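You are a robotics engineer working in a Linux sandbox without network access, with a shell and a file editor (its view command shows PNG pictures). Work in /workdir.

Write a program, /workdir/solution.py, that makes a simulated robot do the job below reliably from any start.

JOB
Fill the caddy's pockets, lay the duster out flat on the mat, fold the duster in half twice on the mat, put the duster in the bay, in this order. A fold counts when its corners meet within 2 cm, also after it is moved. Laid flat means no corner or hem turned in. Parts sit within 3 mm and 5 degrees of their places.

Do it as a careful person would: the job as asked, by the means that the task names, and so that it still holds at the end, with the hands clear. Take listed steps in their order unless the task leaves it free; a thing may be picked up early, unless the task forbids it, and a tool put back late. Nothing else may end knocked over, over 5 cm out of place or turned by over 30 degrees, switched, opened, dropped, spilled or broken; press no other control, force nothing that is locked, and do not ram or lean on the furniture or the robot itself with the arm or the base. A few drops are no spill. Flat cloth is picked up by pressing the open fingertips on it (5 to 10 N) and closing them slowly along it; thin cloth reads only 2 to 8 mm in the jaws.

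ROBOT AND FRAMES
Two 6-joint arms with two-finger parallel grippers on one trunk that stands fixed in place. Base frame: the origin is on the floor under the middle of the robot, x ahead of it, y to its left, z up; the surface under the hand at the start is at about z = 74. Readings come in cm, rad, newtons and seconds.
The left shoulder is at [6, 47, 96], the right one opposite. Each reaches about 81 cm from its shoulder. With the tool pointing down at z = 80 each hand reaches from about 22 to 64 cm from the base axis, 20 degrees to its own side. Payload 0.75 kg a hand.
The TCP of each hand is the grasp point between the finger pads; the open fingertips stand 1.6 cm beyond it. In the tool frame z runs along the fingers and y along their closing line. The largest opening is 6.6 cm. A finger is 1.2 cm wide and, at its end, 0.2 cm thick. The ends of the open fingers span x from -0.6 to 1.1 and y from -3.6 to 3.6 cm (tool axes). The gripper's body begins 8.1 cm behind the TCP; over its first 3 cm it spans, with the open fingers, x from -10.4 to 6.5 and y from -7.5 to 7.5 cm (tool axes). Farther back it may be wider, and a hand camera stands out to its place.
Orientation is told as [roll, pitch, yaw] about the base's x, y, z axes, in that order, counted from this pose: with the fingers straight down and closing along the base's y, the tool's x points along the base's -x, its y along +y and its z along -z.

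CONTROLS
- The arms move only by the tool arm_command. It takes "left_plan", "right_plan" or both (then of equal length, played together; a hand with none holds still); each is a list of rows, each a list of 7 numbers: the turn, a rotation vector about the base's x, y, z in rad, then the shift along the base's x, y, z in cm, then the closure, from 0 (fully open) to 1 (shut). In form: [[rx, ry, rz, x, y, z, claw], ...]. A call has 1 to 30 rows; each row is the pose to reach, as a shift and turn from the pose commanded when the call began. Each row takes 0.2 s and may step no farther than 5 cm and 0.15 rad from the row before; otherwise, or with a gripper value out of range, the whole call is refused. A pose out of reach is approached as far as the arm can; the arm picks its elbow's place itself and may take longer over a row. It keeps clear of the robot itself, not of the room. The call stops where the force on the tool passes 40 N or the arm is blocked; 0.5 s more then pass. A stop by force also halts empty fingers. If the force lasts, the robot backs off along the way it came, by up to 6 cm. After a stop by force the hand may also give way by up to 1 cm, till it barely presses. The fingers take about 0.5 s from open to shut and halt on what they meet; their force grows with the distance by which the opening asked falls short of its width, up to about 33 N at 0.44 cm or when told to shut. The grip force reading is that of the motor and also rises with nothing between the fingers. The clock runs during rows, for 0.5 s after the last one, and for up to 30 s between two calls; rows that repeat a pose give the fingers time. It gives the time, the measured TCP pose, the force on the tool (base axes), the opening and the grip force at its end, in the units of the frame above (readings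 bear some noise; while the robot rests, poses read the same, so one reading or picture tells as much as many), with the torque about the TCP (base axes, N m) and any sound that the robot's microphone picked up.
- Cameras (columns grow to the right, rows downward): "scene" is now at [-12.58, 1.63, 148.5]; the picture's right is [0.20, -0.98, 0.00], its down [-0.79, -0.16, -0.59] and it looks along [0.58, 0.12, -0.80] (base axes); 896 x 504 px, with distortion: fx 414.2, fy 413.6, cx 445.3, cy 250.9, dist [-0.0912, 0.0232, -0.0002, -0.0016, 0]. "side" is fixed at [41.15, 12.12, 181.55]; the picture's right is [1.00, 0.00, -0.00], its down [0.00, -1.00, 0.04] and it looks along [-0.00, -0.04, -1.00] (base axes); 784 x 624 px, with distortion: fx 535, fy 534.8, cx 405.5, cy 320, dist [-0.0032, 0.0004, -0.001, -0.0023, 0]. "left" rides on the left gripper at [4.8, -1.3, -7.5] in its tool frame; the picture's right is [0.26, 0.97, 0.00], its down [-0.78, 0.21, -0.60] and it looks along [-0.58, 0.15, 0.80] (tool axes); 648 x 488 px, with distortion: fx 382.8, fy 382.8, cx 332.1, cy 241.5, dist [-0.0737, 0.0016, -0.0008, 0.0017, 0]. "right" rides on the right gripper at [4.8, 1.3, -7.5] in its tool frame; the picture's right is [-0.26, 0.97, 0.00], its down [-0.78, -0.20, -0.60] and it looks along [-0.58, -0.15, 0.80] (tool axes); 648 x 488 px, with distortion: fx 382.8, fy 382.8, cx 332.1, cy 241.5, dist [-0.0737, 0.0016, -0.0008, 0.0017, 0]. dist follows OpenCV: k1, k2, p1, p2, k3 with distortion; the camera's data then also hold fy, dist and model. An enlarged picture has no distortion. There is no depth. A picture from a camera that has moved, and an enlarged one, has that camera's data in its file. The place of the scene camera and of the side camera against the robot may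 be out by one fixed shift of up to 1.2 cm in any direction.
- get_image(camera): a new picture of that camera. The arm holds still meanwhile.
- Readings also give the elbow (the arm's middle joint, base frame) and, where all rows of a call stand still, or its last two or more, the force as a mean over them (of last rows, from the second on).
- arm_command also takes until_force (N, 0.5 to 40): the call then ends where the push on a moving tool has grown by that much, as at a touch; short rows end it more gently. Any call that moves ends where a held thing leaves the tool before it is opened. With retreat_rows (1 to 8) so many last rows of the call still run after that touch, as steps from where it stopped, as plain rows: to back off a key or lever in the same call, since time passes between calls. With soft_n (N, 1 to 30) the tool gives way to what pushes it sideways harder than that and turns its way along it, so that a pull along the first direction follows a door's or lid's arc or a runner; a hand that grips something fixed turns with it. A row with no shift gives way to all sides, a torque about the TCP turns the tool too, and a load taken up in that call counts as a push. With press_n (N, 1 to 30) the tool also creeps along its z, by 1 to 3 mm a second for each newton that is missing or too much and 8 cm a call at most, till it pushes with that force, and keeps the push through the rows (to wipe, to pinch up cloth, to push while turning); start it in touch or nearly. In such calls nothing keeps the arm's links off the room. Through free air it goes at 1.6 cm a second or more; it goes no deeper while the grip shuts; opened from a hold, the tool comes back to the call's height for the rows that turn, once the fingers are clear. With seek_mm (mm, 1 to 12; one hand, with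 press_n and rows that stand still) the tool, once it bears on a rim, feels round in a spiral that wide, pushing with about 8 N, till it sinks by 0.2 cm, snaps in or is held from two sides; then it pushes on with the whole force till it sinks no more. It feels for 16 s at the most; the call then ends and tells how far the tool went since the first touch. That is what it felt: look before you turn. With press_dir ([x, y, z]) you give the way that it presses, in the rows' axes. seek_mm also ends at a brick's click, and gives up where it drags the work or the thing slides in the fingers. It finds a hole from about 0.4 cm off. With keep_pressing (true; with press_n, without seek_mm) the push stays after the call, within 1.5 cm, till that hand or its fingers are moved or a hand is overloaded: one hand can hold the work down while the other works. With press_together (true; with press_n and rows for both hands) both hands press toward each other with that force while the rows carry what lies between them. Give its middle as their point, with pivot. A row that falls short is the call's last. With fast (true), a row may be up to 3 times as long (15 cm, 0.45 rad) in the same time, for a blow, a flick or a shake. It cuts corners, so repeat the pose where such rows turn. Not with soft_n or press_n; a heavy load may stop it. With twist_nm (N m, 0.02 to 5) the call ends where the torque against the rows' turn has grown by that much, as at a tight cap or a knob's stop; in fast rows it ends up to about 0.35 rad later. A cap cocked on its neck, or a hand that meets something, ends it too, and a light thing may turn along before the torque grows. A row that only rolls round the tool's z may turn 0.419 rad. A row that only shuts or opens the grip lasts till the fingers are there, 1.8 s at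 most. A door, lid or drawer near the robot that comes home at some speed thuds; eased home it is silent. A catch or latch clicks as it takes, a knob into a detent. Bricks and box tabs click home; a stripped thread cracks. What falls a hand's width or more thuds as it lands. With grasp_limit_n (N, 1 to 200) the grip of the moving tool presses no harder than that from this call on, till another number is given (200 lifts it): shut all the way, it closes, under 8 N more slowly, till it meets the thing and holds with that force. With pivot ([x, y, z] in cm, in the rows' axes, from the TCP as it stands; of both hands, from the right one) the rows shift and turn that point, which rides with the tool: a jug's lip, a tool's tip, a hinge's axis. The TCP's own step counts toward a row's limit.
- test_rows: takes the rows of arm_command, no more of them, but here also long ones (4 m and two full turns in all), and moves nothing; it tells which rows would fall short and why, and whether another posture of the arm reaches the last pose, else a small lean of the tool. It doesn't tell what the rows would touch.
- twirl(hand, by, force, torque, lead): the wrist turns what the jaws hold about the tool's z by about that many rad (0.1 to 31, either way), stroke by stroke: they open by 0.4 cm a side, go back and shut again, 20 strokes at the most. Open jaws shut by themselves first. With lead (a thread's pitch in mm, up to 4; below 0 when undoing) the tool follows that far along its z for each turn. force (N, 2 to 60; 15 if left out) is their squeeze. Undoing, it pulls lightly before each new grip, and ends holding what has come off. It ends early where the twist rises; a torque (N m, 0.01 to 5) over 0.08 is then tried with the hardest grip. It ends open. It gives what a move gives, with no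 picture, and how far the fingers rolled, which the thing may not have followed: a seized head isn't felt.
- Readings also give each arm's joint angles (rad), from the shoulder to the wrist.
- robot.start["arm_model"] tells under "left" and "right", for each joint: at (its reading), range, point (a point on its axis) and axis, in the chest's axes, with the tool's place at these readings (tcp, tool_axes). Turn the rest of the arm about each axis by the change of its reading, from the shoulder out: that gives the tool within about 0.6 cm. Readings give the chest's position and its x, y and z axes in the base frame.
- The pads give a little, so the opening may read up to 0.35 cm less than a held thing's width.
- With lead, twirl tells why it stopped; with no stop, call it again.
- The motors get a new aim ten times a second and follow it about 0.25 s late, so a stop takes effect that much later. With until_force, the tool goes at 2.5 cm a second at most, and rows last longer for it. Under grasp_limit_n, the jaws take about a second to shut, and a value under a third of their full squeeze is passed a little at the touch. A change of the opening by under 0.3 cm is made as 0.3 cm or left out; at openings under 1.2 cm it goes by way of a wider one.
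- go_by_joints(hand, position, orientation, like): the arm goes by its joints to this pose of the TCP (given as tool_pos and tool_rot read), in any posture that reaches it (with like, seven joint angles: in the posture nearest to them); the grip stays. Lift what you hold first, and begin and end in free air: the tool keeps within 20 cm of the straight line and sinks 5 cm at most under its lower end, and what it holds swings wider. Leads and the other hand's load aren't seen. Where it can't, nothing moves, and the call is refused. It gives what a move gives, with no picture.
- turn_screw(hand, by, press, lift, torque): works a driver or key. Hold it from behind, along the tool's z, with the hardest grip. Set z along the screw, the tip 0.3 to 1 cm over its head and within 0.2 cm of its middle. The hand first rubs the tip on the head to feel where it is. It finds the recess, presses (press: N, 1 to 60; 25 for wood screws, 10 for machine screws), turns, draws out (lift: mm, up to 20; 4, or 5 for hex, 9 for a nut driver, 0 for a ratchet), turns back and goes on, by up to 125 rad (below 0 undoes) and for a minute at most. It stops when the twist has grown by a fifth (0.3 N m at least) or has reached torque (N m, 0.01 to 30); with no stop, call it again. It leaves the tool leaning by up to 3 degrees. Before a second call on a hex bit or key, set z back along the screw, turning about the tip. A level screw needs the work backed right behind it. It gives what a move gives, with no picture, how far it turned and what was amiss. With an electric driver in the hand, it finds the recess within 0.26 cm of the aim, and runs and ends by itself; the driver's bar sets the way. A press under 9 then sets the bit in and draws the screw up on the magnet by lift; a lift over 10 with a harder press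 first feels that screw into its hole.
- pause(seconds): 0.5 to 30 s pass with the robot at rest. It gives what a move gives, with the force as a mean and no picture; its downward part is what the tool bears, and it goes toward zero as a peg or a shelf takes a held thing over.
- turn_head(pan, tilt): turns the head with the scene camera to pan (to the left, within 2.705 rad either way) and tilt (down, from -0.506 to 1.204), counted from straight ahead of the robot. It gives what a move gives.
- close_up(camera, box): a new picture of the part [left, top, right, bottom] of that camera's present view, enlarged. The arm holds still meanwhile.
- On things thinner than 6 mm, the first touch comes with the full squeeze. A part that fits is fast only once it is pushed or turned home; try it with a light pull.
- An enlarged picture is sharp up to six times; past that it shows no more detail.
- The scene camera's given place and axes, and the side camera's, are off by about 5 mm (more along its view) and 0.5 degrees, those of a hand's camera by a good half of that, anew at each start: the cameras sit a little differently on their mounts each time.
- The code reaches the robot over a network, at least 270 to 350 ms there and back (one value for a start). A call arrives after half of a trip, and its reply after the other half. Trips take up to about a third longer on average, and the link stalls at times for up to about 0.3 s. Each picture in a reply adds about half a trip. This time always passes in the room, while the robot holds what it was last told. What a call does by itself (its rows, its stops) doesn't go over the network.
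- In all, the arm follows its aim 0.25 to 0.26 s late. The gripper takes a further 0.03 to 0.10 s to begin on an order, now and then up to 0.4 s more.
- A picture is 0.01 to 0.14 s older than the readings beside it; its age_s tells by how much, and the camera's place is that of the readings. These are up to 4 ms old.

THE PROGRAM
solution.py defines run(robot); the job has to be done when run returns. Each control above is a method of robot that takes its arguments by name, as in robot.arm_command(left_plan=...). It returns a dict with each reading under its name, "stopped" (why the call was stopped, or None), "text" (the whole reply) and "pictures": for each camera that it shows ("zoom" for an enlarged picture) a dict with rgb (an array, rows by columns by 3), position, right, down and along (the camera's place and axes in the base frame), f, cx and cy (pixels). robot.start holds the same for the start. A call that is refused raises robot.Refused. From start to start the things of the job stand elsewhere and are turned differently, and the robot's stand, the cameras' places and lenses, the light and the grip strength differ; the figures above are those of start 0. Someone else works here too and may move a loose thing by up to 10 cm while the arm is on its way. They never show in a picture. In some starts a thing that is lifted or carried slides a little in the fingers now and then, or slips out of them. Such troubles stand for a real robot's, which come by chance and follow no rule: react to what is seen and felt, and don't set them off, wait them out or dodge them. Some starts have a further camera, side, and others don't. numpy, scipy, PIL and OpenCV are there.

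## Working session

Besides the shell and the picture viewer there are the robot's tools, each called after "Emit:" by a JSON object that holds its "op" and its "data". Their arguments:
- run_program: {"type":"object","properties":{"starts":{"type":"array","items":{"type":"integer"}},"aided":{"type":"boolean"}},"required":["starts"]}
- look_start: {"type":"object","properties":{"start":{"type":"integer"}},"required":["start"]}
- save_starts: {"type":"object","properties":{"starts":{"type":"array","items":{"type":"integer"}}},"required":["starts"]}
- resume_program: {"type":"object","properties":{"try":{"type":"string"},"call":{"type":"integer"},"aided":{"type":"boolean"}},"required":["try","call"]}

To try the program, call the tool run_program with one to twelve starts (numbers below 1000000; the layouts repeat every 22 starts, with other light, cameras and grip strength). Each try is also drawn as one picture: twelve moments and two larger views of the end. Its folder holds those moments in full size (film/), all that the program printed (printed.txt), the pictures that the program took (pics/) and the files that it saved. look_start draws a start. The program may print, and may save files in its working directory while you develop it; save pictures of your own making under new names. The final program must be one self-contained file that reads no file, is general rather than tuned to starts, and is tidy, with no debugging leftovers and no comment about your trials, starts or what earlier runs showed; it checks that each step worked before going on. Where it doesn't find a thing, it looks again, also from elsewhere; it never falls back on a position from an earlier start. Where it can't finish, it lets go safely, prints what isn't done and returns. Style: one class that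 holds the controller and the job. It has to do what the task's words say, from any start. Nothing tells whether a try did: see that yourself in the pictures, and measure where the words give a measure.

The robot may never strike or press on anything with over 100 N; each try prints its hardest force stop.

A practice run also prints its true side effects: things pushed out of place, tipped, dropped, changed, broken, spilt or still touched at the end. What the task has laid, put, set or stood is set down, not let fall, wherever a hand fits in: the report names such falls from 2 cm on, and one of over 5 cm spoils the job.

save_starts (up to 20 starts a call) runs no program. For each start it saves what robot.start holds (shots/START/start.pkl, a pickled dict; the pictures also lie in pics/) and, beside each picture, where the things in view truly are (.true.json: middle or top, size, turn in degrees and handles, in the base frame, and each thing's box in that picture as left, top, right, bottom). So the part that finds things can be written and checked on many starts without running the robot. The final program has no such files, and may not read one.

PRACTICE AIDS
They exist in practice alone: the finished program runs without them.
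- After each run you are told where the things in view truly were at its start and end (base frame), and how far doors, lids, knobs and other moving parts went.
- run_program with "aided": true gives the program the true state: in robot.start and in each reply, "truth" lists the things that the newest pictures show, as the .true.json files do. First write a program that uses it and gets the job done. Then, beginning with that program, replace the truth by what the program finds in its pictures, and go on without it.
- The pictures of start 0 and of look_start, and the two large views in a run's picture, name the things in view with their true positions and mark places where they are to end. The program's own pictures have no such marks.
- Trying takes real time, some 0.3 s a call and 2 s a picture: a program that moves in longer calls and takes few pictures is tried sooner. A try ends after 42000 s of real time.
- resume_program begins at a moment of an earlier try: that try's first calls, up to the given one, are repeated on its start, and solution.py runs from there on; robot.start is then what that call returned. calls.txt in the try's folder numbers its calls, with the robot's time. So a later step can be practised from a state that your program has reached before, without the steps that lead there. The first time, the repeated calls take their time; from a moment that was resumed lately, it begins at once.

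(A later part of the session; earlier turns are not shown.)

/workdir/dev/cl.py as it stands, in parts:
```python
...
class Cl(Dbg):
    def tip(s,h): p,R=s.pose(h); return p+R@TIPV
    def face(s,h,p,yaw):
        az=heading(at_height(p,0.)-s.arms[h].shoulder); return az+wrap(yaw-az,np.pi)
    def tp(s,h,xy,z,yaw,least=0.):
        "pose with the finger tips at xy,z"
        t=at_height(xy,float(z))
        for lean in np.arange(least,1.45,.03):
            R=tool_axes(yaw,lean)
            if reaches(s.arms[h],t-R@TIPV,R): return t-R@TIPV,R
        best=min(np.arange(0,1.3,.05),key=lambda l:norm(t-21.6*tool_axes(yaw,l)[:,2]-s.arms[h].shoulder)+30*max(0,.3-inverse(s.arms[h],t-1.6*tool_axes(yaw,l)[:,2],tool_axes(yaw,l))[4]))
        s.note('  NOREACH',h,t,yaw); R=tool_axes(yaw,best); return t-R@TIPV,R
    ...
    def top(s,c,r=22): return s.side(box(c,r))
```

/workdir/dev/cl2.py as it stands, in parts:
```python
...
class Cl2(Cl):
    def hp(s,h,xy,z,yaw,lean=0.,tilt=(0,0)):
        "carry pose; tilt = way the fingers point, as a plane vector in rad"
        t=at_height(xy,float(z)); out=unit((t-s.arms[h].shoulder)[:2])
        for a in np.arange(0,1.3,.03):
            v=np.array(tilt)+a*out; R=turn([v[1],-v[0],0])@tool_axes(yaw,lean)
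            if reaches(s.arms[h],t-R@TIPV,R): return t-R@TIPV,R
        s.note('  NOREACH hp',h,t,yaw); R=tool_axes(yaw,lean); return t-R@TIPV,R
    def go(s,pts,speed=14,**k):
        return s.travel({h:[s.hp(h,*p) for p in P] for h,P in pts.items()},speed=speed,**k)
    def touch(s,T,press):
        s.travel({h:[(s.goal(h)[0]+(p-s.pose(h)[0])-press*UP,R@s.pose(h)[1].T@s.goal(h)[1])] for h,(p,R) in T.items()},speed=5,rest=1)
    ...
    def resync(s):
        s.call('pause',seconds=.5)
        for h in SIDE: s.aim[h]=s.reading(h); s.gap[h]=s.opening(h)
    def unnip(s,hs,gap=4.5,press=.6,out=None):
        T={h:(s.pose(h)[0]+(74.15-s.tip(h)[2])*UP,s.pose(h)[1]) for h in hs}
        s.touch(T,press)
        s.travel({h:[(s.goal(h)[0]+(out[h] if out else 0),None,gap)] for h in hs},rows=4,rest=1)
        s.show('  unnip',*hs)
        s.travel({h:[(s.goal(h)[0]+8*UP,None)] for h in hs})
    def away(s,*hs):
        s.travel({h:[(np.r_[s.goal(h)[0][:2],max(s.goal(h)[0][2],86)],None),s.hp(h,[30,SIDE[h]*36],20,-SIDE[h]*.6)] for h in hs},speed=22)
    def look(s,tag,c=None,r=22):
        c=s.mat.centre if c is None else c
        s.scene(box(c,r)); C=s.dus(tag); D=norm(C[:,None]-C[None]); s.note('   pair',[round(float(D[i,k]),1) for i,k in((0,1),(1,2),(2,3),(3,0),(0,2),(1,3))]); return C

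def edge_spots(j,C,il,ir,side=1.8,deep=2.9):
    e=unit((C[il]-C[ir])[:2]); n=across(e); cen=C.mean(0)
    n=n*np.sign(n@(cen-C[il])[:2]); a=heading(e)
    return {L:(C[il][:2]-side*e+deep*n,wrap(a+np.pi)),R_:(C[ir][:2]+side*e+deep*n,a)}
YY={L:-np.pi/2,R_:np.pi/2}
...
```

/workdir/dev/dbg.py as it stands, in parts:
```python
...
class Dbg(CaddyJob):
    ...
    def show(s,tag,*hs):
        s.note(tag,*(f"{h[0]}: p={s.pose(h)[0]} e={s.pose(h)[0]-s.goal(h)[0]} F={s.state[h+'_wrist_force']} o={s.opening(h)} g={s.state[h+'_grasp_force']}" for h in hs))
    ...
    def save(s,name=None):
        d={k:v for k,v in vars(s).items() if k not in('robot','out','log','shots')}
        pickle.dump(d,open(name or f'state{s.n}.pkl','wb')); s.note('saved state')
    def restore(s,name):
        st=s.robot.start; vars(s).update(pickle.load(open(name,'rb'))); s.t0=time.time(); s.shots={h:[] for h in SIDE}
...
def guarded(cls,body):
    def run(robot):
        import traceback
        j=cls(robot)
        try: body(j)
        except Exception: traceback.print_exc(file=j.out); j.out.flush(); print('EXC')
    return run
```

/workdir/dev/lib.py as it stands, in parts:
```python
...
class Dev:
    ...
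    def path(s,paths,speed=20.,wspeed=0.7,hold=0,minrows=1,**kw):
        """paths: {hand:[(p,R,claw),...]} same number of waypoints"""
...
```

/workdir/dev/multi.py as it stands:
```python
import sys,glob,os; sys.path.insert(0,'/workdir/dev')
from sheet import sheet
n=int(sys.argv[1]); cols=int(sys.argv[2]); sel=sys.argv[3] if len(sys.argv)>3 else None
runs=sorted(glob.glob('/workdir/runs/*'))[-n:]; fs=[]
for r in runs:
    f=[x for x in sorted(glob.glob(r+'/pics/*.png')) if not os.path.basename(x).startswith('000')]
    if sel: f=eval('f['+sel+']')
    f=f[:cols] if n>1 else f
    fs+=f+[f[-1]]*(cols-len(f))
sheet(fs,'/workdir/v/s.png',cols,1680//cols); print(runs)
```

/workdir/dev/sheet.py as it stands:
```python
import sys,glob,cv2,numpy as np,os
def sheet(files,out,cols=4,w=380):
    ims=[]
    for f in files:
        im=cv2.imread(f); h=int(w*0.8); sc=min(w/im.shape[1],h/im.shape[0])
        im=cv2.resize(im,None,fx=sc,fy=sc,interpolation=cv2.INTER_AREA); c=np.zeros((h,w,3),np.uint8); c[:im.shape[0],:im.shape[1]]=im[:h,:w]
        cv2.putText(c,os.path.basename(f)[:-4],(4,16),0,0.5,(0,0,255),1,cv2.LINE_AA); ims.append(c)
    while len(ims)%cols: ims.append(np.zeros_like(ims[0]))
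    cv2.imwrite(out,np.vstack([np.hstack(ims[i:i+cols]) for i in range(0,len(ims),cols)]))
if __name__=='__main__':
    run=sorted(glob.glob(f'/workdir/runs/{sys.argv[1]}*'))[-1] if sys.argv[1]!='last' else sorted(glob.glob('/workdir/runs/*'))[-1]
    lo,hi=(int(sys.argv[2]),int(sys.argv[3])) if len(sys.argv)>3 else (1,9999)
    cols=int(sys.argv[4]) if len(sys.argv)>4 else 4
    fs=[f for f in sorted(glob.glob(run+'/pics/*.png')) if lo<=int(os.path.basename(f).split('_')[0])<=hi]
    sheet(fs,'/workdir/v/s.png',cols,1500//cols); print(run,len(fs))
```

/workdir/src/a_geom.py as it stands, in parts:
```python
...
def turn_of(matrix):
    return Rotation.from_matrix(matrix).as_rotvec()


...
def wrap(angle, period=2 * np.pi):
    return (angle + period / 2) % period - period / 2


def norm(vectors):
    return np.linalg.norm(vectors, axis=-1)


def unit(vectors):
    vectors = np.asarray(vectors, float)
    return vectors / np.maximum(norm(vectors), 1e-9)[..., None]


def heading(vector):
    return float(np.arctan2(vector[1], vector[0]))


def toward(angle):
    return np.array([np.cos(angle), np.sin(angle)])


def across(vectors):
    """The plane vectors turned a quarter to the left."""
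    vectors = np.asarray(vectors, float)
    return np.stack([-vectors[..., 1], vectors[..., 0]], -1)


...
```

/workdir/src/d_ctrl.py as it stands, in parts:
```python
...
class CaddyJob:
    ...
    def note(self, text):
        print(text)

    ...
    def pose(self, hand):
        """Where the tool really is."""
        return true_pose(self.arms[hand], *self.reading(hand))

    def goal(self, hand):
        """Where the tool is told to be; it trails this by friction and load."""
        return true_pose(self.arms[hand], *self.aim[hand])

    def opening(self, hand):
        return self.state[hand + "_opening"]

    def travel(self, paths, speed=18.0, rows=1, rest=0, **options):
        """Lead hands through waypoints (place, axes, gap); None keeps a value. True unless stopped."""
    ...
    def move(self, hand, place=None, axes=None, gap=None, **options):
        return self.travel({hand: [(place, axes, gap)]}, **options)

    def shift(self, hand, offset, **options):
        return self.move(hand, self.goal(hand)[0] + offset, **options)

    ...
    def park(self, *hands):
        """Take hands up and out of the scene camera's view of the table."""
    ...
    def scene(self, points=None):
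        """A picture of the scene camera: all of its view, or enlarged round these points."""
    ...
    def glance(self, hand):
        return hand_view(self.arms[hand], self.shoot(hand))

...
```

```bash
cd /workdir; cut -c1-220 runs/012_start13/log.txt; python3 dev/multi.py 1 10 '-10:' >/dev/null; python3 - <<'E'
import sys,glob; sys.path.insert(0,'dev')
from sheet import sheet
sheet(sorted(glob.glob('runs/012_start13/pics/*.png'))[-10:],'v/s.png',4,420)
E
```

```text
[77|p1|t253|r7] duster start [[33.9, -22.7, 74.1], [61.5, -13.6, 74.2], [52.9, 13.8, 74.1], [25.1, 4.7, 74.1]] open 0.98 top 75.0
[77|p1|t253|r7]    pair [29.1, 28.7, 29.3, 28.8, 41.1, 40.7]
[77|p1|t253|r7] saved state
[79|p1|t259|r16]   down l err [ 0.02 -0.24  0.01] [ 0.2  -0.55  0.47] F [-2.6, 4.3, 11.7]
[79|p1|t259|r16]   down r err [ 0.12  0.07 -0.03] [ 0.47 -0.06 -0.01] F [-3.2, -2.8, 17.5]
[80|p1|t271|r65]   nip l: p=[27.77  3.55 75.87] e=[-0.03  0.22 -0.3 ] F=[1.3, -2.8, 2.3] o=0.22 g=27.9 r: p=[ 35.63 -20.73  75.86] e=[0.41 0.35 2.4 ] F=[1.3, 1.1, 2.2] o=0.29 g=9.8
[81|p1|t272|r71]   lift l: p=[27.57  3.91 76.45] e=[-0.23  0.58 -1.22] F=[2.2, -4.7, -3.6] o=0.22 g=27.8 r: p=[ 35.16 -20.8   76.77] e=[-0.06  0.28  1.8 ] F=[1.2, 3.1, -4.0] o=0.29 g=9.7
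[82|p1|t275|r79]   again r: p=[ 35.14 -20.95  76.63] e=[-0.08  0.12  1.66] F=[0.6, 1.4, -3.5] o=0.24 g=28.4
[83|p1|t280|r95] up l: p=[ 57.     5.04 101.71] e=[-0.47 -0.22 -0.73] F=[-0.3, -1.9, 0.8] o=0.22 g=27.9 r: p=[ 58.29 -20.91 104.53] e=[0.45 0.75 1.88] F=[-6.8, -2.2, -2.6] o=0.24 g=28.4
[86|p1|t287|r124]   unnip l: p=[32.73  5.05 75.89] e=[1.01 0.25 0.47] F=[3.3, -1.2, 9.8] o=4.42 g=0.0 r: p=[ 33.   -21.22  75.88] e=[1.29 0.35 3.  ] F=[4.7, 1.8, 9.2] o=4.51 g=0.1
[89|p2|t292|r133] duster flat [[29.8, -22.5, 74.1], [58.1, -23.2, 74.3], [55.1, 5.9, 74.1], [29.6, 6.7, 74.1]] open 0.95 top 75.8
[89|p2|t292|r133]    pair [28.3, 29.3, 25.5, 29.2, 38.0, 41.3]
[89|p2|t292|r133] saved state
[91|p2|t299|r144]   down l err [ 0.05 -0.24  0.19] [ 0.03 -0.57  0.15] F [-3.5, 2.9, 7.1]
[91|p2|t299|r144]   down r err [0.17 0.13 0.04] [ 0.61 -0.51  0.4 ] F [-2.8, -2.5, 14.6]
[92|p2|t306|r173]   nip l: p=[41.9   3.73 76.  ] e=[-0.27  0.23 -0.83] F=[1.6, -1.6, 1.7] o=0.29 g=3.7 r: p=[ 43.28 -21.16  75.88] e=[0.42 0.32 2.3 ] F=[1.1, 1.1, 2.6] o=0.24 g=27.9
[93|p2|t307|r179]   lift l: p=[41.51  4.1  76.13] e=[-0.66  0.6  -2.2 ] F=[2.6, -2.0, -3.1] o=0.29 g=3.2 r: p=[ 42.94 -21.47  76.46] e=[0.08 0.02 1.39] F=[2.1, 2.0, -3.4] o=0.24 g=28.8
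[94|p2|t310|r188]   again l: p=[41.57  4.08 76.3 ] e=[-0.6   0.58 -2.03] F=[2.5, -3.6, -2.9] o=0.24 g=27.9
[96|p3|t312|r204] duster tent [[46.9, -22.7, 78.0], [47.1, -24.6, 78.3], [49.2, 3.9, 74.1], [45.9, 6.3, 76.5]] open 0.11 top 92.4
[96|p3|t312|r204]    pair [1.9, 28.9, 4.7, 29.1, 27.0, 31.0]
[98|p4|t317|r227] duster laid [[40.0, -22.5, 74.1], [42.0, -24.2, 74.2], [44.8, 5.3, 74.1], [40.5, 6.7, 74.1]] open 0.5 top 79.5
[98|p4|t317|r227]    pair [2.6, 29.6, 4.5, 29.2, 28.2, 30.9]
[101|p5|t322|r246] duster fold1 [[40.3, -21.9, 74.1], [42.4, -23.3, 74.1], [43.0, 6.5, 74.1], [38.7, 7.5, 74.1]] open 0.56 top 75.6
[101|p5|t322|r246]    pair [2.5, 29.8, 4.4, 29.4, 28.5, 31.0]
[102|p6|t322|r248] saved state
[104|p6|t329|r259]   down r err [ 0.15  0.17 -0.17] [-0.44 -0.52 -0.21] F [-1.2, -0.8, 15.6]
[105|p6|t336|r327]   nip r: p=[33.95 -8.6  75.64] e=[ 0.62 -0.01  2.25] F=[2.8, 2.1, 3.7] o=0.31 g=3.0
[106|p6|t338|r343]   lift r: p=[33.66 -8.84 76.1 ] e=[ 0.33 -0.26  1.21] F=[2.5, 3.6, -3.0] o=0.22 g=28.7
[108|p7|t341|r366] duster tent2 [[32.4, -12.6, 74.4], [40.2, -6.5, 76.5], [41.7, -4.8, 76.7], [33.7, -0.1, 74.1]] open 0.15 top 92.4
[108|p7|t341|r366]    pair [10.1, 2.3, 9.6, 12.6, 12.4, 9.4]
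[110|p8|t345|r388] duster laid2 [[31.8, -13.8, 74.1], [39.6, -7.9, 74.1], [40.7, -7.8, 74.1], [32.7, -3.0, 74.1]] open 0.27 top 79.5
[110|p8|t345|r388]    pair [9.8, 1.1, 9.3, 10.8, 10.7, 8.5]
[113|p9|t350|r401] duster fold2 [[31.8, -13.8, 74.1], [39.6, -7.8, 74.1], [40.9, -8.0, 74.1], [32.9, -3.2, 74.1]] open 0.29 top 78.3
[113|p9|t350|r401]    pair [9.8, 1.3, 9.3, 10.7, 10.8, 8.1]
[114|p10|t350|r403] saved state
```

View /workdir/v/s.png

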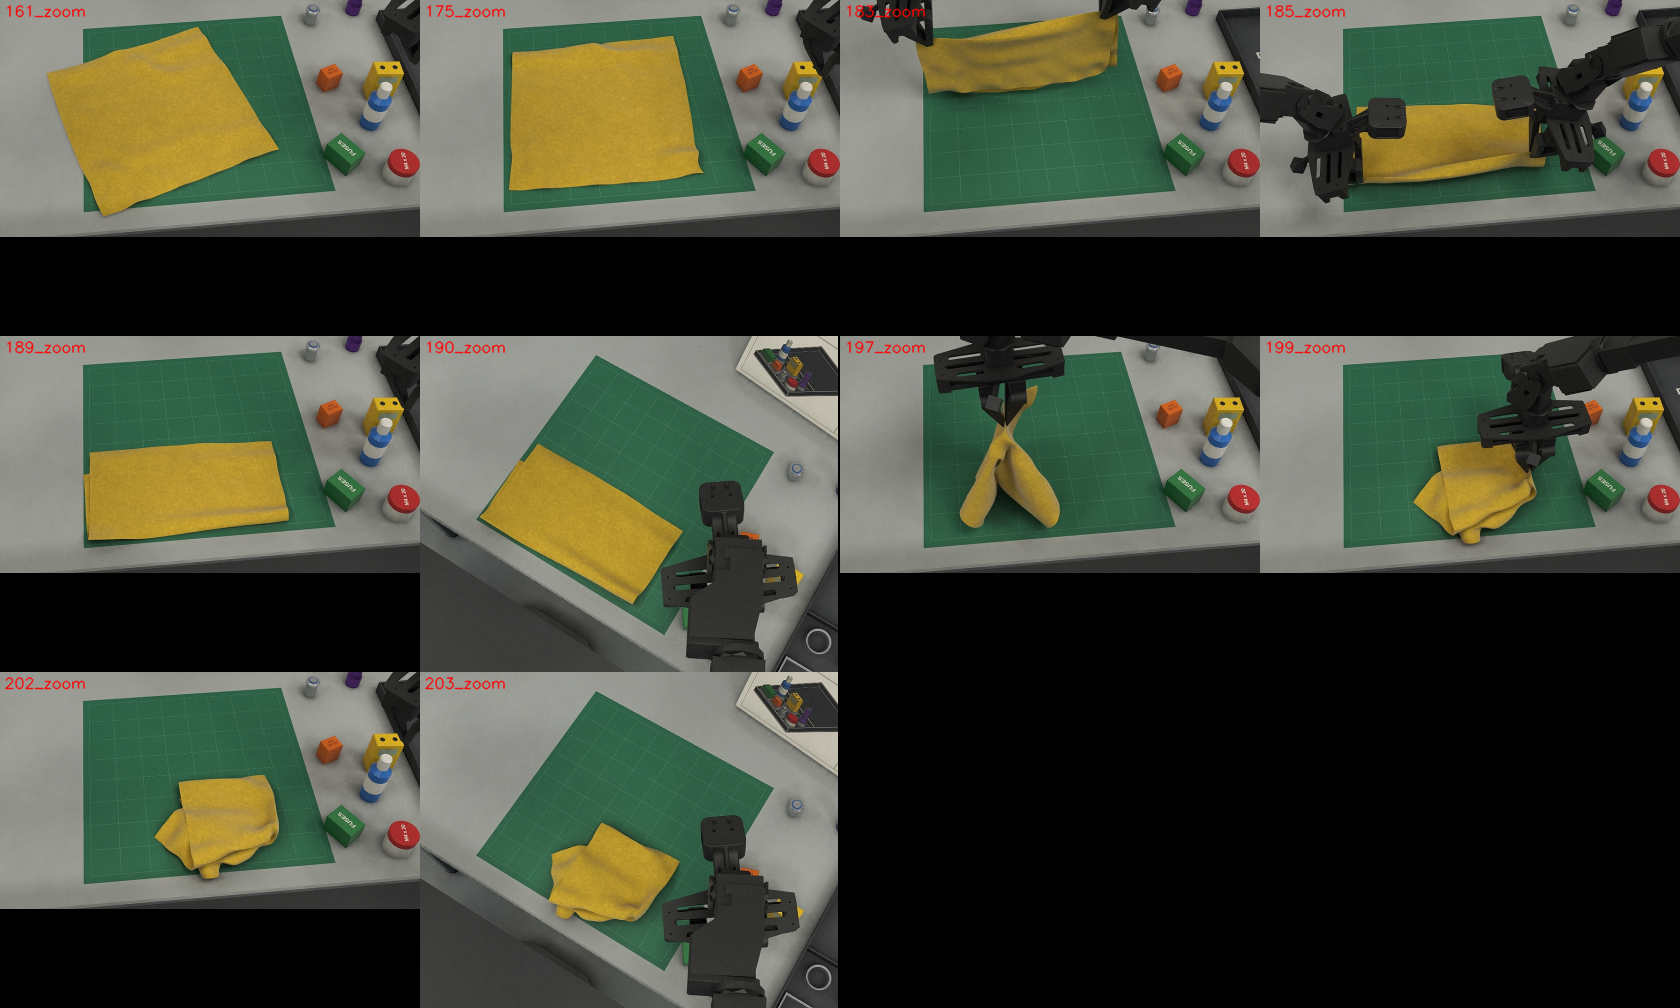

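```bash
cd /workdir; sed -n 150,156p runs/012_start13/calls.txt; tail -1 runs/012_start13/calls.txt; cat >> dev/cl2.py <<'E'
def trial(j,h,xy,yaw,gap=4.5,press=.6,roll=0.,slide=(0,0),step=1.,z=.25,lift=5,tag='',back=True):
    "roll: lowers the finger on the left of the facing way when negative"
    p,R=j.hp(h,xy,z,yaw,0.,roll*across(toward(yaw))); slide=np.r_[slide,0]
    j.travel({h:[(np.r_[j.goal(h)[0][:2],max(j.goal(h)[0][2],p[2]+6)],None),(p+5*UP,R,gap),(p+1.2*UP,R)]},rest=1)
    j.touch({h:(p,R)},press); F=j.state[h+'_wrist_force'][2]; g0=j.goal(h)[0]; t0=j.tip(h)
    gs=list(np.arange(gap-step,1.7,-step))+[1.4]
    j.travel({h:[(g0+slide*(gap-g)/gap,None,g) for g in gs]+[(g0+slide,None,.55),(None,None,0.)]})
    o=j.opening(h); t1=j.tip(h); j.move(h,g0+slide+lift*UP,speed=8,rest=1); j.glance(h)
    j.note(f'{tag} F {F} z {t0[2]-74:.2f} at',t0[:2],'moved',(t1-t0)[:2],f'o {o} lifted o {j.opening(h)} g',j.state[h+'_grasp_force'],j.truth['duster']['own_corners'])
    if back:
        j.move(h,g0+slide,speed=8); j.travel({h:[(g0,None,gap)]},rows=2); j.shift(h,5*UP)
E
cat > solution.py <<'E'
import sys; sys.path.insert(0,'/workdir/dev')
from cl2 import *
def body(j):
    j.restore('/workdir/runs/012_start13/state102.pkl'); j.resync(); C=j.dus(); j.note(C)
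    yl=C[3][1]; yr=C[1][1]
    trial(j,R_,[35,yr+1.6],0.,gap=4.5,roll=.07,slide=(0,2.2),tag='R edge slide')
    trial(j,L,[34,yl-1.8],0.,gap=4.5,roll=-.07,tag='L edge still')
    j.away(L,R_); C=j.look('a'); yl=max(C[3][1],C[2][1]); yr=min(C[1][1],C[0][1])
    trial(j,R_,[35,-8],0.,gap=6.5,press=2.,step=.5,tag='R mid hard')
    trial(j,R_,[35,-8],0.,gap=6.5,press=.2,step=.35,tag='R mid light')
    trial(j,R_,[29,-8],0.,gap=6.5,press=.6,tag='R crease')
    j.away(L,R_); C=j.look('b')
run=guarded(Cl2,body)
E
```

```text
150 316.9 s close_up
151 319.6 s arm_command
152 322.3 s arm_command
153 322.6 s close_up
154 323.0 s close_up
155 326.6 s arm_command
156 328.6 s arm_command
166 350.9 s close_up
```

Emit:
{"op": "resume_program", "data": {"try": "012_start13", "call": 154, "aided": true}}

```text
start 13: the program ran to its end; ended at 421 s after 45 calls; force stops 0; side effects: none; picture: runs/013_start13/film.png
truly, at the start (base frame, cm): lens cleaner bottle middle [37.5, -38.2, 78.8], turned -21.0 degrees; pocket line tester middle [43.2, -41.3, 77.4], turned -94.0 degrees; pocket torch middle [62.9, -43.1, 77.8], turned -32.0 degrees; fuse case middle [31.1, -31.7, 75.8], turned 34.0 degrees; spare lock relay middle [45.8, -33.5, 75.9], turned 110.0 degrees; spare push switch middle [60.8, -34.4, 75.8], turned -40.0 degrees; small screw pot middle [27.8, -39.3, 76.0], turned -7.0 degrees; duster middle [50.4, 15.9, 75.9], its own corners [[53.9, 23.5, 74.1], [53.9, 15.9, 74.1], [42.9, 4.3, 74.1], [55.6, 15.5, 74.6]], 24% lying open; mat top [44.6, -11.0, 74.0], turned -90.0 degrees; bay top [50.6, -57.5, 74.4], turned -90.0 degrees; service caddy middle [43.8, -57.5, 75.2], turned -90.0 degrees
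truly, at the end (base frame, cm): lens cleaner bottle middle [37.5, -38.2, 78.8], turned -21.0 degrees; pocket line tester middle [43.2, -41.3, 77.4], turned -94.0 degrees; pocket torch middle [62.9, -43.1, 77.8], turned -32.0 degrees; fuse case middle [31.1, -31.7, 75.8], turned 34.0 degrees; spare lock relay middle [45.8, -33.5, 75.9], turned 110.0 degrees; spare push switch middle [60.8, -34.4, 75.8], turned -40.0 degrees; small screw pot middle [27.8, -39.3, 76.0], turned -7.0 degrees; duster middle [34.4, -11.4, 74.5], its own corners [[39.5, -24.9, 74.1], [41.6, -25.0, 74.2], [44.2, -1.5, 74.1], [39.7, 0.9, 74.1]], 49% lying open; mat top [44.6, -11.0, 74.0], turned -90.0 degrees; bay top [50.6, -57.5, 74.4], turned -90.0 degrees; service caddy middle [43.8, -57.5, 75.2], turned -90.0 degrees
```

```bash
cd /workdir; cat > dev/last.py <<'E'
import sys,glob,os; sys.path.insert(0,'/workdir/dev')
from sheet import sheet
import subprocess
run=sorted(glob.glob('/workdir/runs/*'))[-1]; n=int(sys.argv[1]); cols=int(sys.argv[2]) if len(sys.argv)>2 else 4
print(subprocess.getoutput(f'date; cut -c1-230 {run}/log.txt'))
fs=sorted(glob.glob(run+'/pics/*.png'),key=lambda f:int(os.path.basename(f).split('_')[0]))[-n:]
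sheet(fs,'/workdir/v/s.png',cols,1560//cols)
E
python3 dev/last.py 7 4
```

```text
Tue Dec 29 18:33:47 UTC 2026
[103|p0|t324|r2] duster  [[40.3, -21.9, 74.1], [42.4, -23.3, 74.1], [43.0, 6.5, 74.1], [38.7, 7.5, 74.1]] open 0.56 top 75.6
[103|p0|t324|r2] [[ 39.79 -22.31  74.1 ]
 [ 41.9  -23.7   74.1 ]
 [ 42.3    6.11  74.1 ]
 [ 37.99   7.08  74.1 ]]
[108|p1|t338|r66] R edge slide F 11.6 z 0.00 at [ 34.88 -22.11] moved [0.54 2.06] o 0.29 lifted o 0.26 g 5.0 [[39.0, -22.4, 76.4], [39.5, -23.6, 76.8], [43.2, 5.2, 74.1], [38.9, 6.6, 74.1]]
[116|p2|t352|r115] L edge still F 12.2 z 0.11 at [33.84  5.29] moved [0.28 0.54] o 0.0 lifted o 0.0 g 20.5 [[38.4, -26.8, 74.4], [40.0, -25.6, 74.2], [43.6, 2.0, 74.1], [39.8, 3.0, 74.1]]
[121|p3|t361|r138] duster a [[38.4, -26.8, 74.4], [40.0, -25.6, 74.2], [43.6, 2.0, 74.1], [39.8, 3.0, 74.1]] open 0.53 top 76.1
[121|p3|t361|r138]    pair [2.0, 27.8, 3.9, 29.8, 29.3, 28.6]
[126|p4|t378|r231] R mid hard F 20.5 z 0.05 at [35.62 -7.28] moved [ 0.53 -0.19] o 0.0 lifted o 0.0 g 16.0 [[39.6, -23.1, 74.1], [41.1, -23.3, 74.4], [44.0, 5.4, 74.1], [40.2, 6.4, 74.1]]
[134|p5|t394|r310] R mid light F 1.6 z 0.05 at [34.92 -8.04] moved [0.03 0.08] o 0.89 lifted o 0.82 g 24.6 [[39.7, -24.3, 74.2], [41.6, -24.1, 74.4], [44.3, -3.7, 74.1], [39.7, 1.1, 74.1]]
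[142|p6|t412|r393] R crease F 12.4 z -0.05 at [29.01 -7.86] moved [0.03 0.04] o 0.72 lifted o 0.34 g 28.0 [[38.0, -23.0, 74.1], [40.1, -23.3, 74.2], [42.5, -1.4, 74.1], [37.1, -0.2, 74.1]]
[147|p7|t420|r428] duster b [[39.5, -24.9, 74.1], [41.6, -25.0, 74.2], [44.2, -1.5, 74.1], [39.7, 0.9, 74.1]] open 0.49 top 76.6
[147|p7|t420|r428]    pair [2.1, 23.6, 5.1, 25.8, 23.9, 26.0]
```

View /workdir/v/s.png

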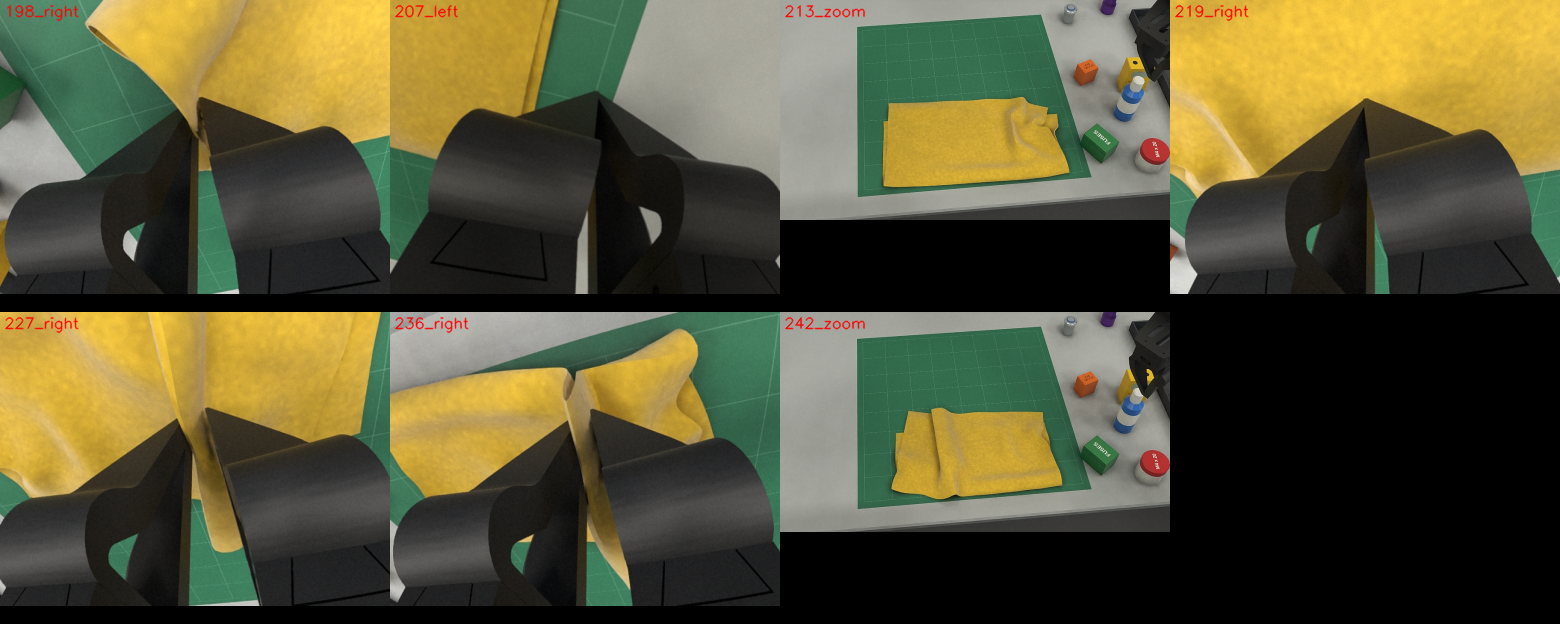

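View /workdir/runs/013_start13/pics/198_right.png

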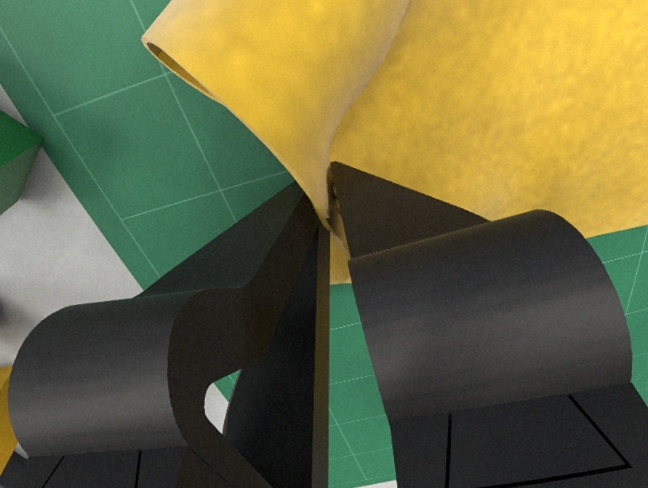

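```bash
cd /workdir; cat >> dev/cl2.py <<'E'
def soft(j,spots,gap=5.5,force=5,step=.45,least=0.,z=.3,roll=0.,slide=(0,0)):
    T={h:j.tp(h,xy,z,yaw,least) if not roll else j.hp(h,xy,z,yaw,0.,roll*across(toward(yaw))) for h,(xy,yaw) in spots.items()}; slide=np.r_[slide,0]
    j.travel({h:[(np.r_[j.goal(h)[0][:2],max(j.goal(h)[0][2],p[2]+7)],None),(p+6*UP,R,gap),(p+1.5*UP,R)] for h,(p,R) in T.items()},rest=1)
    j.touch(T,-.6); j.touch(T,0.)
    for h in T: j.note('  down',h[0],'err',j.pose(h)[0]-T[h][0],np.degrees(T[h][1].T@turn_of(j.pose(h)[1]@T[h][1].T)),'F',j.state[h+'_wrist_force'])
    gs=list(np.arange(gap-step,1.6,-step))+[1.3]
    j.travel({h:[(None,None,gap)]*4+[(j.goal(h)[0]+slide*(gap-g)/gap,None,g) for g in gs]+[(j.goal(h)[0]+slide,None,.55),(None,None,0.)] for h in T},press_n=force,press_dir=[0,0,-1])
    j.show('  soft',*T); j.note('  tips',*[j.tip(h) for h in T]); return j.state['text']
E
cat > solution.py <<'E'
import sys; sys.path.insert(0,'/workdir/dev')
from cl2 import *
def body(j):
    j.restore('/workdir/runs/012_start13/state102.pkl'); j.resync(); C=j.dus(); h=R_; mat=j.mat.centre
    ml,mr=(C[2]+C[3])[:2]/2,(C[0]+C[1])[:2]/2; e=unit(ml-mr); n=across(e); c=(ml+mr)/2+7*n; a=heading(-n); j.note('c',c,a)
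    j.note(soft(j,{h:(c,a)})); 
    j.go({h:[(c+y*e,z,a) for y,z in ((0,5),(0,11),(3,15.5))]},speed=10,rest=1); j.look('tent2'); j.show('up',h)
    j.go({h:[(c+y*e,z,a) for y,z in((-1,12),(-6,7.5),(-10,3.5),(-12,1.2))]},speed=10); j.look('laid2'); e3=np.r_[e,0]
    j.travel({h:[(j.goal(h)[0],None,2.5),(j.goal(h)[0]-3*e3+.5*UP,None,3.5),(j.goal(h)[0]-4*e3+7*UP,None)]},speed=8)
    j.away(h); C=j.look('fold2'); j.top(mat); j.save()
    m=C.mean(0)[:2]; edge=m+7*n-14*e; j.note('edge',edge)
    soft(j,{h:(edge+1.2*e,a)},gap=5.,roll=.1,slide=2.5*e,z=.4); j.glance(h)
    p=j.tip(h)[:2]
    j.go({h:[(p+y*e,z,a) for y,z in ((2,5),(8,12),(9,25))]},speed=10,rest=1); j.show('up',h); j.scene(np.vstack([box(p,18),box(p,18,25.)])); j.dus('hang')
    bay=mat+[6,-46.5]
    j.go({h:[(p+9*e,29,a),(bay+[0,9],29,0.)]+[(bay+[0,y],z,0.) for y,z in((9,17),(5,12.5),(-4,3.5),(-5.5,1.6))]},speed=12); j.look('bay',bay,16)
    j.travel({h:[(j.goal(h)[0],None,2.5),(j.goal(h)[0]+[0,-1.5,.7],None,2.5),(j.goal(h)[0]+[0,-2,7],None)]},speed=8)
    j.park(h); j.look('end',bay,16)
run=guarded(Cl2,body)
E
```

```text
(no output)
```

Emit:
{"op": "resume_program", "data": {"try": "012_start13", "call": 154, "aided": true}}

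```text
start 13: the program ran to its end; ended at 383 s after 26 calls; force stops 0; side effects: none; picture: runs/014_start13/film.png
truly, at the start (base frame, cm): lens cleaner bottle middle [37.5, -38.2, 78.8], turned -21.0 degrees; pocket line tester middle [43.2, -41.3, 77.4], turned -94.0 degrees; pocket torch middle [62.9, -43.1, 77.8], turned -32.0 degrees; fuse case middle [31.1, -31.7, 75.8], turned 34.0 degrees; spare lock relay middle [45.8, -33.5, 75.9], turned 110.0 degrees; spare push switch middle [60.8, -34.4, 75.8], turned -40.0 degrees; small screw pot middle [27.8, -39.3, 76.0], turned -7.0 degrees; duster middle [50.4, 15.9, 75.9], its own corners [[53.9, 23.5, 74.1], [53.9, 15.9, 74.1], [42.9, 4.3, 74.1], [55.6, 15.5, 74.6]], 24% lying open; mat top [44.6, -11.0, 74.0], turned -90.0 degrees; bay top [50.6, -57.5, 74.4], turned -90.0 degrees; service caddy middle [43.8, -57.5, 75.2], turned -90.0 degrees
truly, at the end (base frame, cm): lens cleaner bottle middle [37.5, -38.2, 78.8], turned -21.0 degrees; pocket line tester middle [43.2, -41.3, 77.4], turned -94.0 degrees; pocket torch middle [62.9, -43.1, 77.8], turned -32.0 degrees; fuse case middle [31.1, -31.7, 75.8], turned 34.0 degrees; spare lock relay middle [45.8, -33.5, 75.9], turned 110.0 degrees; spare push switch middle [60.8, -34.4, 75.8], turned -40.0 degrees; small screw pot middle [27.8, -39.3, 76.0], turned -7.0 degrees; duster middle [50.1, -55.5, 76.0], its own corners [[44.2, -53.9, 74.5], [55.7, -54.4, 74.5], [57.8, -48.4, 74.5], [45.0, -45.7, 77.2]], 28% lying open; mat top [44.6, -11.0, 74.0], turned -90.0 degrees; bay top [50.7, -57.5, 74.4], turned -90.0 degrees; service caddy middle [43.8, -57.5, 75.2], turned -90.0 degrees
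```

```bash
cd /workdir; python3 dev/last.py 8 4
```

```text
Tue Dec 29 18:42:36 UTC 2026
[103|p0|t324|r2] duster  [[40.3, -21.9, 74.1], [42.4, -23.3, 74.1], [43.0, 6.5, 74.1], [38.7, 7.5, 74.1]] open 0.56 top 75.6
[103|p0|t324|r2] c [33.5  -8.37] 0.023616831440740633
[106|p0|t331|r15]   down r err [0.08 0.13 0.02] [-0.02 -0.   -0.14] F [-2.1, -1.9, 1.4]
[107|p0|t336|r54]   soft r: p=[34.27 -7.87 75.61] e=[ 0.27 -0.14 -0.19] F=[0.9, 0.7, 9.6] o=0.22 g=27.5
[107|p0|t336|r54]   tips [33.98 -7.84 73.96]
[107|p0|t336|r54] t: 336.5
left_tool_pos: [31.09, 36.48, 95.24]
left_tool_rot: [0.012, 0.021, -0.614]
left_wrist_force: [-0.2, -0.6, -1.8]
left_mean force: [0.69, -0.39, -0.99]
left_torque: [0.0, -0.02, 0.0]
left_opening: 3.05
left_grasp_force: 0.1
left_joint angles: [0.408, -0.202, 0.0, 2.162, -0.017, 1.201, -0.199]
left_elbow: [5.79, 47.1, 126.6]
right_tool_pos: [34.54, -6.91, 75.65]
right_tool_rot: [0.005, -0.058, 0.121]
right_wrist_force: [0.9, 0.7, 9.6]
right_mean force: [-0.99, -1.67, 6.74]
right_torque: [-0.07, 0.1, -0.04]
right_opening: 0.22
right_grasp_force: 27.5
right_joint angles: [0.969, 0.745, 0.0, 1.487, -0.051, 0.869, 0.88]
right_elbow: [20.01, -26.6, 114.0]
right joints allow a turn about the tool's z of: [2.094, -3.84]
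chest position: [-0.01, -0.0, 96.0]
chest axes: [[1.0, 0.0, 0.0001], [0.0, 1.0, 0.0], [-0.0001, 0.0, 1.0]]
head pan, tilt: [-0.099, 0.902]
[109|p1|t339|r89] duster tent2 [[35.7, -12.5, 75.0], [41.3, -8.1, 75.3], [41.7, -2.2, 75.3], [36.4, 1.1, 74.1]] open 0.18 top 90.6
[109|p1|t339|r89]    pair [7.1, 5.9, 6.4, 13.6, 11.9, 10.5]
[109|p1|t339|r89] up r: p=[33.89 -5.78 90.34] e=[ 0.17 -0.41 -0.81] F=[-1.3, -5.0, -1.3] o=0.22 g=28.0
[111|p2|t343|r120] duster laid2 [[36.9, -13.9, 74.1], [41.3, -10.5, 74.1], [41.7, -6.2, 74.1], [31.4, -1.6, 74.1]] open 0.28 top 78.0
[111|p2|t343|r120]    pair [5.6, 4.3, 11.3, 13.5, 9.1, 13.3]
[114|p3|t348|r138] duster fold2 [[36.9, -14.9, 74.1], [41.2, -11.3, 74.1], [42.1, -7.7, 74.1], [31.2, -2.7, 74.1]] open 0.3 top 78.1
[114|p3|t348|r138]    pair [5.6, 3.7, 12.0, 13.5, 8.9, 13.2]
[115|p4|t348|r140] saved state
[115|p4|t348|r140] edge [ 30.59 -23.74]
[118|p4|t354|r161]   down r err [-0.11 -0.11 -0.08] [ 0.16  0.39 -0.14] F [-1.4, -2.4, 1.7]
[119|p4|t363|r218]   soft r: p=[ 31.14 -20.26  75.63] e=[ 0.24 -0.33 -0.56] F=[-1.2, -4.1, 8.2] o=0.24 g=5.0
[119|p4|t363|r218]   tips [ 30.85 -20.09  73.99]
[121|p5|t368|r253] up r: p=[ 30.95 -11.31  98.42] e=[ 0.01 -0.22 -2.23] F=[0.6, 0.8, -2.3] o=0.24 g=4.6
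[122|p6|t368|r257] duster hang [[26.7, -13.0, 77.5], [37.0, -14.1, 82.0], [38.7, -11.9, 82.1], [26.5, -7.4, 77.9]] open 0.16 top 98.7
[125|p7|t377|r333] duster bay [[44.4, -53.9, 74.5], [55.5, -54.2, 74.5], [57.9, -48.4, 74.5], [44.9, -45.7, 77.4]] open 0.26 top 81.7
[125|p7|t377|r333]    pair [11.1, 6.3, 13.6, 8.7, 14.6, 13.9]
[128|p8|t382|r361] duster end [[44.2, -53.9, 74.5], [55.7, -54.4, 74.5], [57.8, -48.4, 74.5], [45.0, -45.7, 77.2]] open 0.28 top 81.0
[128|p8|t382|r361]    pair [11.5, 6.4, 13.4, 8.7, 14.7, 14.1]
```

View /workdir/v/s.png

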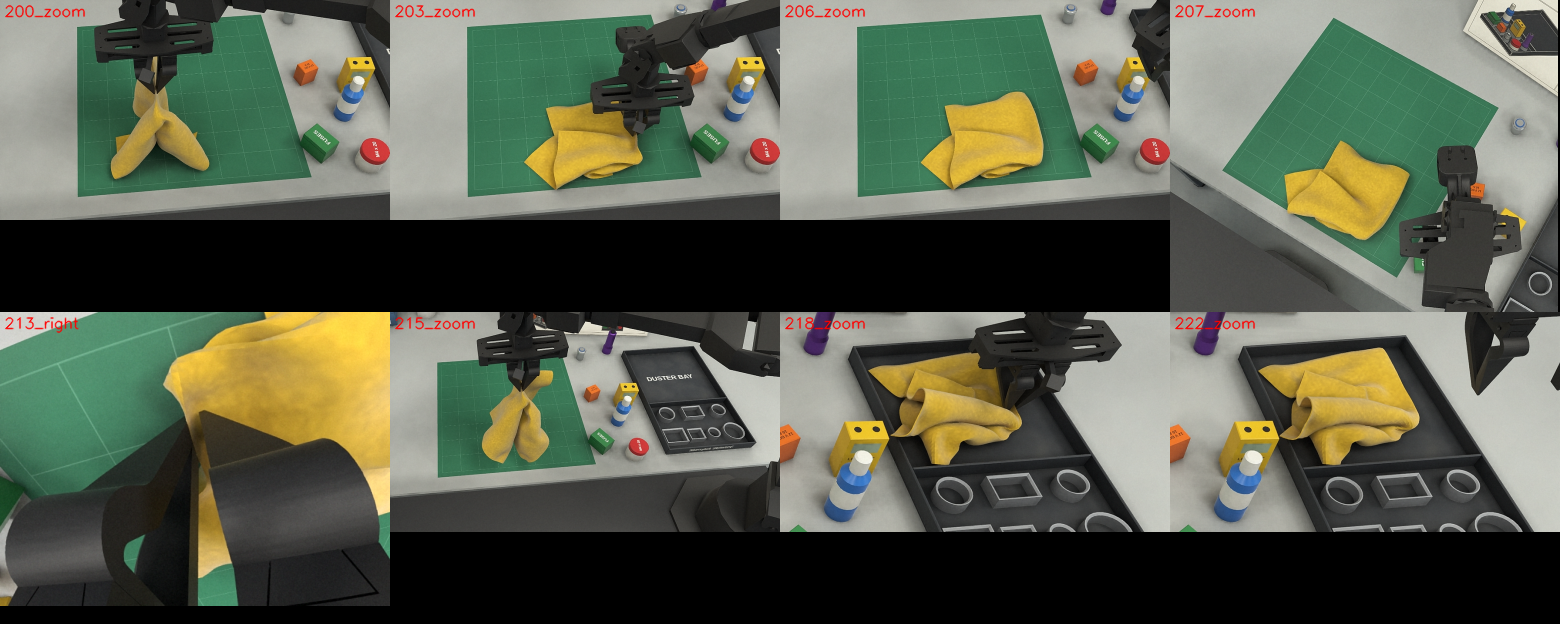

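```bash
cd /workdir; cat >> dev/cl2.py <<'E'
def firm(j,*hs):
    g0={h:j.goal(h)[0] for h in hs}
    j.travel({h:[(g0[h]+2.2*UP,None)] for h in hs},speed=8,rest=1); j.show('  lift',*hs)
    for k in range(3):
        W=[h for h in hs if j.state[h+'_grasp_force']<12]
        if not W: break
        j.travel({h:[(g0[h]+.7*UP,None),(None,None),(None,None,1.3),(None,None,0.),(j.goal(h)[0],None)] for h in W},rest=1); j.show('  again',*W)
def level(j,pts):
    "go and make up for the sag"
    T={h:j.hp(h,*p) for h,p in pts.items()}
    j.travel({h:[t] for h,t in T.items()},speed=14,rest=2)
    return {h:T[h][0][2]-j.pose(h)[0][2] for h in T}
def lay_pass(j,w,xf,cy,H=24.2):
    j.go({h:[(j.tip(h),10,YY[h],.3),([xf-8,cy+SIDE[h]*w/2],H+4,YY[h],.3)] for h in SIDE})
    dz=level(j,{h:([xf+3.5,cy+SIDE[h]*w/2],H+3.,YY[h],.3) for h in SIDE}); j.show('up',L,R_); j.note('dz',dz)
    j.go({h:[([xf+x,cy+SIDE[h]*w/2],z+dz[h],YY[h],.3) for x,z in((-1,H-.5),(-H+1.5,3.),(-H-.5,1.))] for h in SIDE})
    j.unnip((L,R_),press=.3,out={h:np.array([-2.6,0,0]) for h in SIDE}); j.away(L,R_)
def fold1(j,C,cy,xe):
    cen=C.mean(0)[:2]; Cl=C[np.argsort(-C[:,1])]
    ml,mr=Cl[:2,:2].mean(0),Cl[2:,:2].mean(0); e=unit(ml-mr); a=heading(e)
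    soft(j,{L:(ml-2.2*e,wrap(a+np.pi)),R_:(mr+2.2*e,a)},gap=4.5,force=4,step=.7,least=.3); firm(j,L,R_); w=norm(ml-mr)-4.4+.8; cx=(ml+mr)[0]/2
    j.go({h:[([cx+x,cy+SIDE[h]*w/2],z,YY[h],.3) for x,z in ((0,5),(0,11))] for h in SIDE},speed=10)
    dz=level(j,{h:([xe+16,cy+SIDE[h]*w/2],15.5,YY[h],.3) for h in SIDE}); j.look('tent')
    j.go({h:[([xe+x,cy+SIDE[h]*w/2],z+dz[h],YY[h],.3) for x,z in((12,12),(2,3),(0,1))] for h in SIDE},speed=10)
    j.travel({h:[(j.goal(h)[0],None,2.),(j.goal(h)[0]+[-3,0,.5],None,3.),(j.goal(h)[0]+[-4,0,7.],None,3.)] for h in SIDE},speed=8)
    j.away(L,R_)
def scoop(j,h,edge,inward,gap=4.5,outside=.8,roll=.07,press=.5,pics=False):
    yaw=j.face(h,edge,heading(across(inward))); xy=edge+(gap/2-outside)*inward; slide=np.r_[inward*gap/2,0]
    p,R=j.hp(h,xy,.25,yaw,0.,roll*inward)
    j.travel({h:[(np.r_[j.goal(h)[0][:2],max(j.goal(h)[0][2],p[2]+6)],None),(p+6*UP,R,gap),(p+1.5*UP,R)]},rest=1)
    j.touch({h:(p,R)},-.6); j.touch({h:(p,R)},press); F=j.state[h+'_wrist_force'][2]; g0=j.goal(h)[0]; t0=j.tip(h)
    if pics: j.glance(h)
    gs=list(np.arange(gap-.75,1.7,-.75))+[1.4]; rows=[(g0+slide*(gap-g)/gap,None,g) for g in gs]+[(g0+slide,None,.55),(None,None,0.)]
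    if pics: j.travel({h:rows[:2]}); j.glance(h); rows=rows[2:]
    j.travel({h:rows}); j.note(f'  scoop F {F} z {t0[2]-74:.2f} at',t0[:2],'moved',(j.tip(h)-t0)[:2],'o',j.opening(h)); firm(j,h)
    if pics: j.glance(h)
    return yaw
E
cat > solution.py <<'E'
import sys; sys.path.insert(0,'/workdir/dev')
from cl2 import *
def body(j):
    j.restore('/workdir/runs/008_start13/state74.pkl'); j.resync(); mat=j.mat.centre; cy=np.clip(0,mat[1]-3,mat[1]+3)
    j.away(L,R_); j.resync(); C=j.look('start')
    S=edge_spots(j,C,3,0); soft(j,S,gap=4.5,force=4,step=.7,least=.3); firm(j,L,R_); w=norm(S[L][0]-S[R_][0])+.8
    lay_pass(j,w,mat[0]+14,cy); C=j.look('flat'); j.save()
    fold1(j,C,cy,mat[0]-8); C=j.look('fold1'); j.save()
    ml,mr=(C[2]+C[3])[:2]/2,(C[0]+C[1])[:2]/2; e=unit(ml-mr); n=across(e); h=R_
    a=scoop(j,h,mr+7*n,e,pics=True); S=norm(ml-mr); c=(ml+mr)/2+7*n; r=S/2-2
    j.go({h:[(c-r*np.cos(t)*e,1.2+.85*r*np.sin(t),a) for t in np.linspace(0,np.pi,9)[1:]]},speed=10,rest=1); j.look('laid2'); j.show('laid',h); e3=np.r_[e,0]
    j.travel({h:[(j.goal(h)[0],None,2.5),(j.goal(h)[0]+3*e3+.5*UP,None,3.5),(j.goal(h)[0]+4*e3+7*UP,None)]},speed=8)
    j.away(h); C=j.look('fold2'); j.top(mat); j.save()
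run=guarded(Cl2,body)
E
```

```text
(no output)
```

Emit:
{"op": "resume_program", "data": {"try": "011_start13", "call": 126, "aided": true}}

```text
start 13: the program ran to its end; ended at 348 s after 44 calls; force stops 0; side effects: none; picture: runs/015_start13/film.png
truly, at the start (base frame, cm): lens cleaner bottle middle [37.5, -38.2, 78.8], turned -21.0 degrees; pocket line tester middle [43.2, -41.3, 77.4], turned -94.0 degrees; pocket torch middle [62.9, -43.1, 77.8], turned -32.0 degrees; fuse case middle [31.1, -31.7, 75.8], turned 34.0 degrees; spare lock relay middle [45.8, -33.5, 75.9], turned 110.0 degrees; spare push switch middle [60.8, -34.4, 75.8], turned -40.0 degrees; small screw pot middle [27.8, -39.3, 76.0], turned -7.0 degrees; duster middle [50.4, 15.9, 75.9], its own corners [[53.9, 23.5, 74.1], [53.9, 15.9, 74.1], [42.9, 4.3, 74.1], [55.6, 15.5, 74.6]], 24% lying open; mat top [44.6, -11.0, 74.0], turned -90.0 degrees; bay top [50.6, -57.5, 74.4], turned -90.0 degrees; service caddy middle [43.8, -57.5, 75.2], turned -90.0 degrees
truly, at the end (base frame, cm): lens cleaner bottle middle [37.5, -38.2, 78.8], turned -21.0 degrees; pocket line tester middle [43.2, -41.3, 77.4], turned -94.0 degrees; pocket torch middle [62.9, -43.1, 77.8], turned -32.0 degrees; fuse case middle [31.1, -31.7, 75.8], turned 34.0 degrees; spare lock relay middle [45.8, -33.5, 75.9], turned 110.0 degrees; spare push switch middle [60.8, -34.4, 75.8], turned -40.0 degrees; small screw pot middle [27.8, -39.3, 76.0], turned -7.0 degrees; duster middle [41.3, 1.8, 74.6], its own corners [[46.0, 2.0, 77.7], [45.0, 12.0, 74.1], [48.4, 5.3, 74.2], [48.1, 5.4, 74.1]], 27% lying open; mat top [44.6, -11.0, 74.0], turned -90.0 degrees; bay top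 [50.6, -57.5, 74.4], turned -90.0 degrees; service caddy middle [43.8, -57.5, 75.2], turned -90.0 degrees
```

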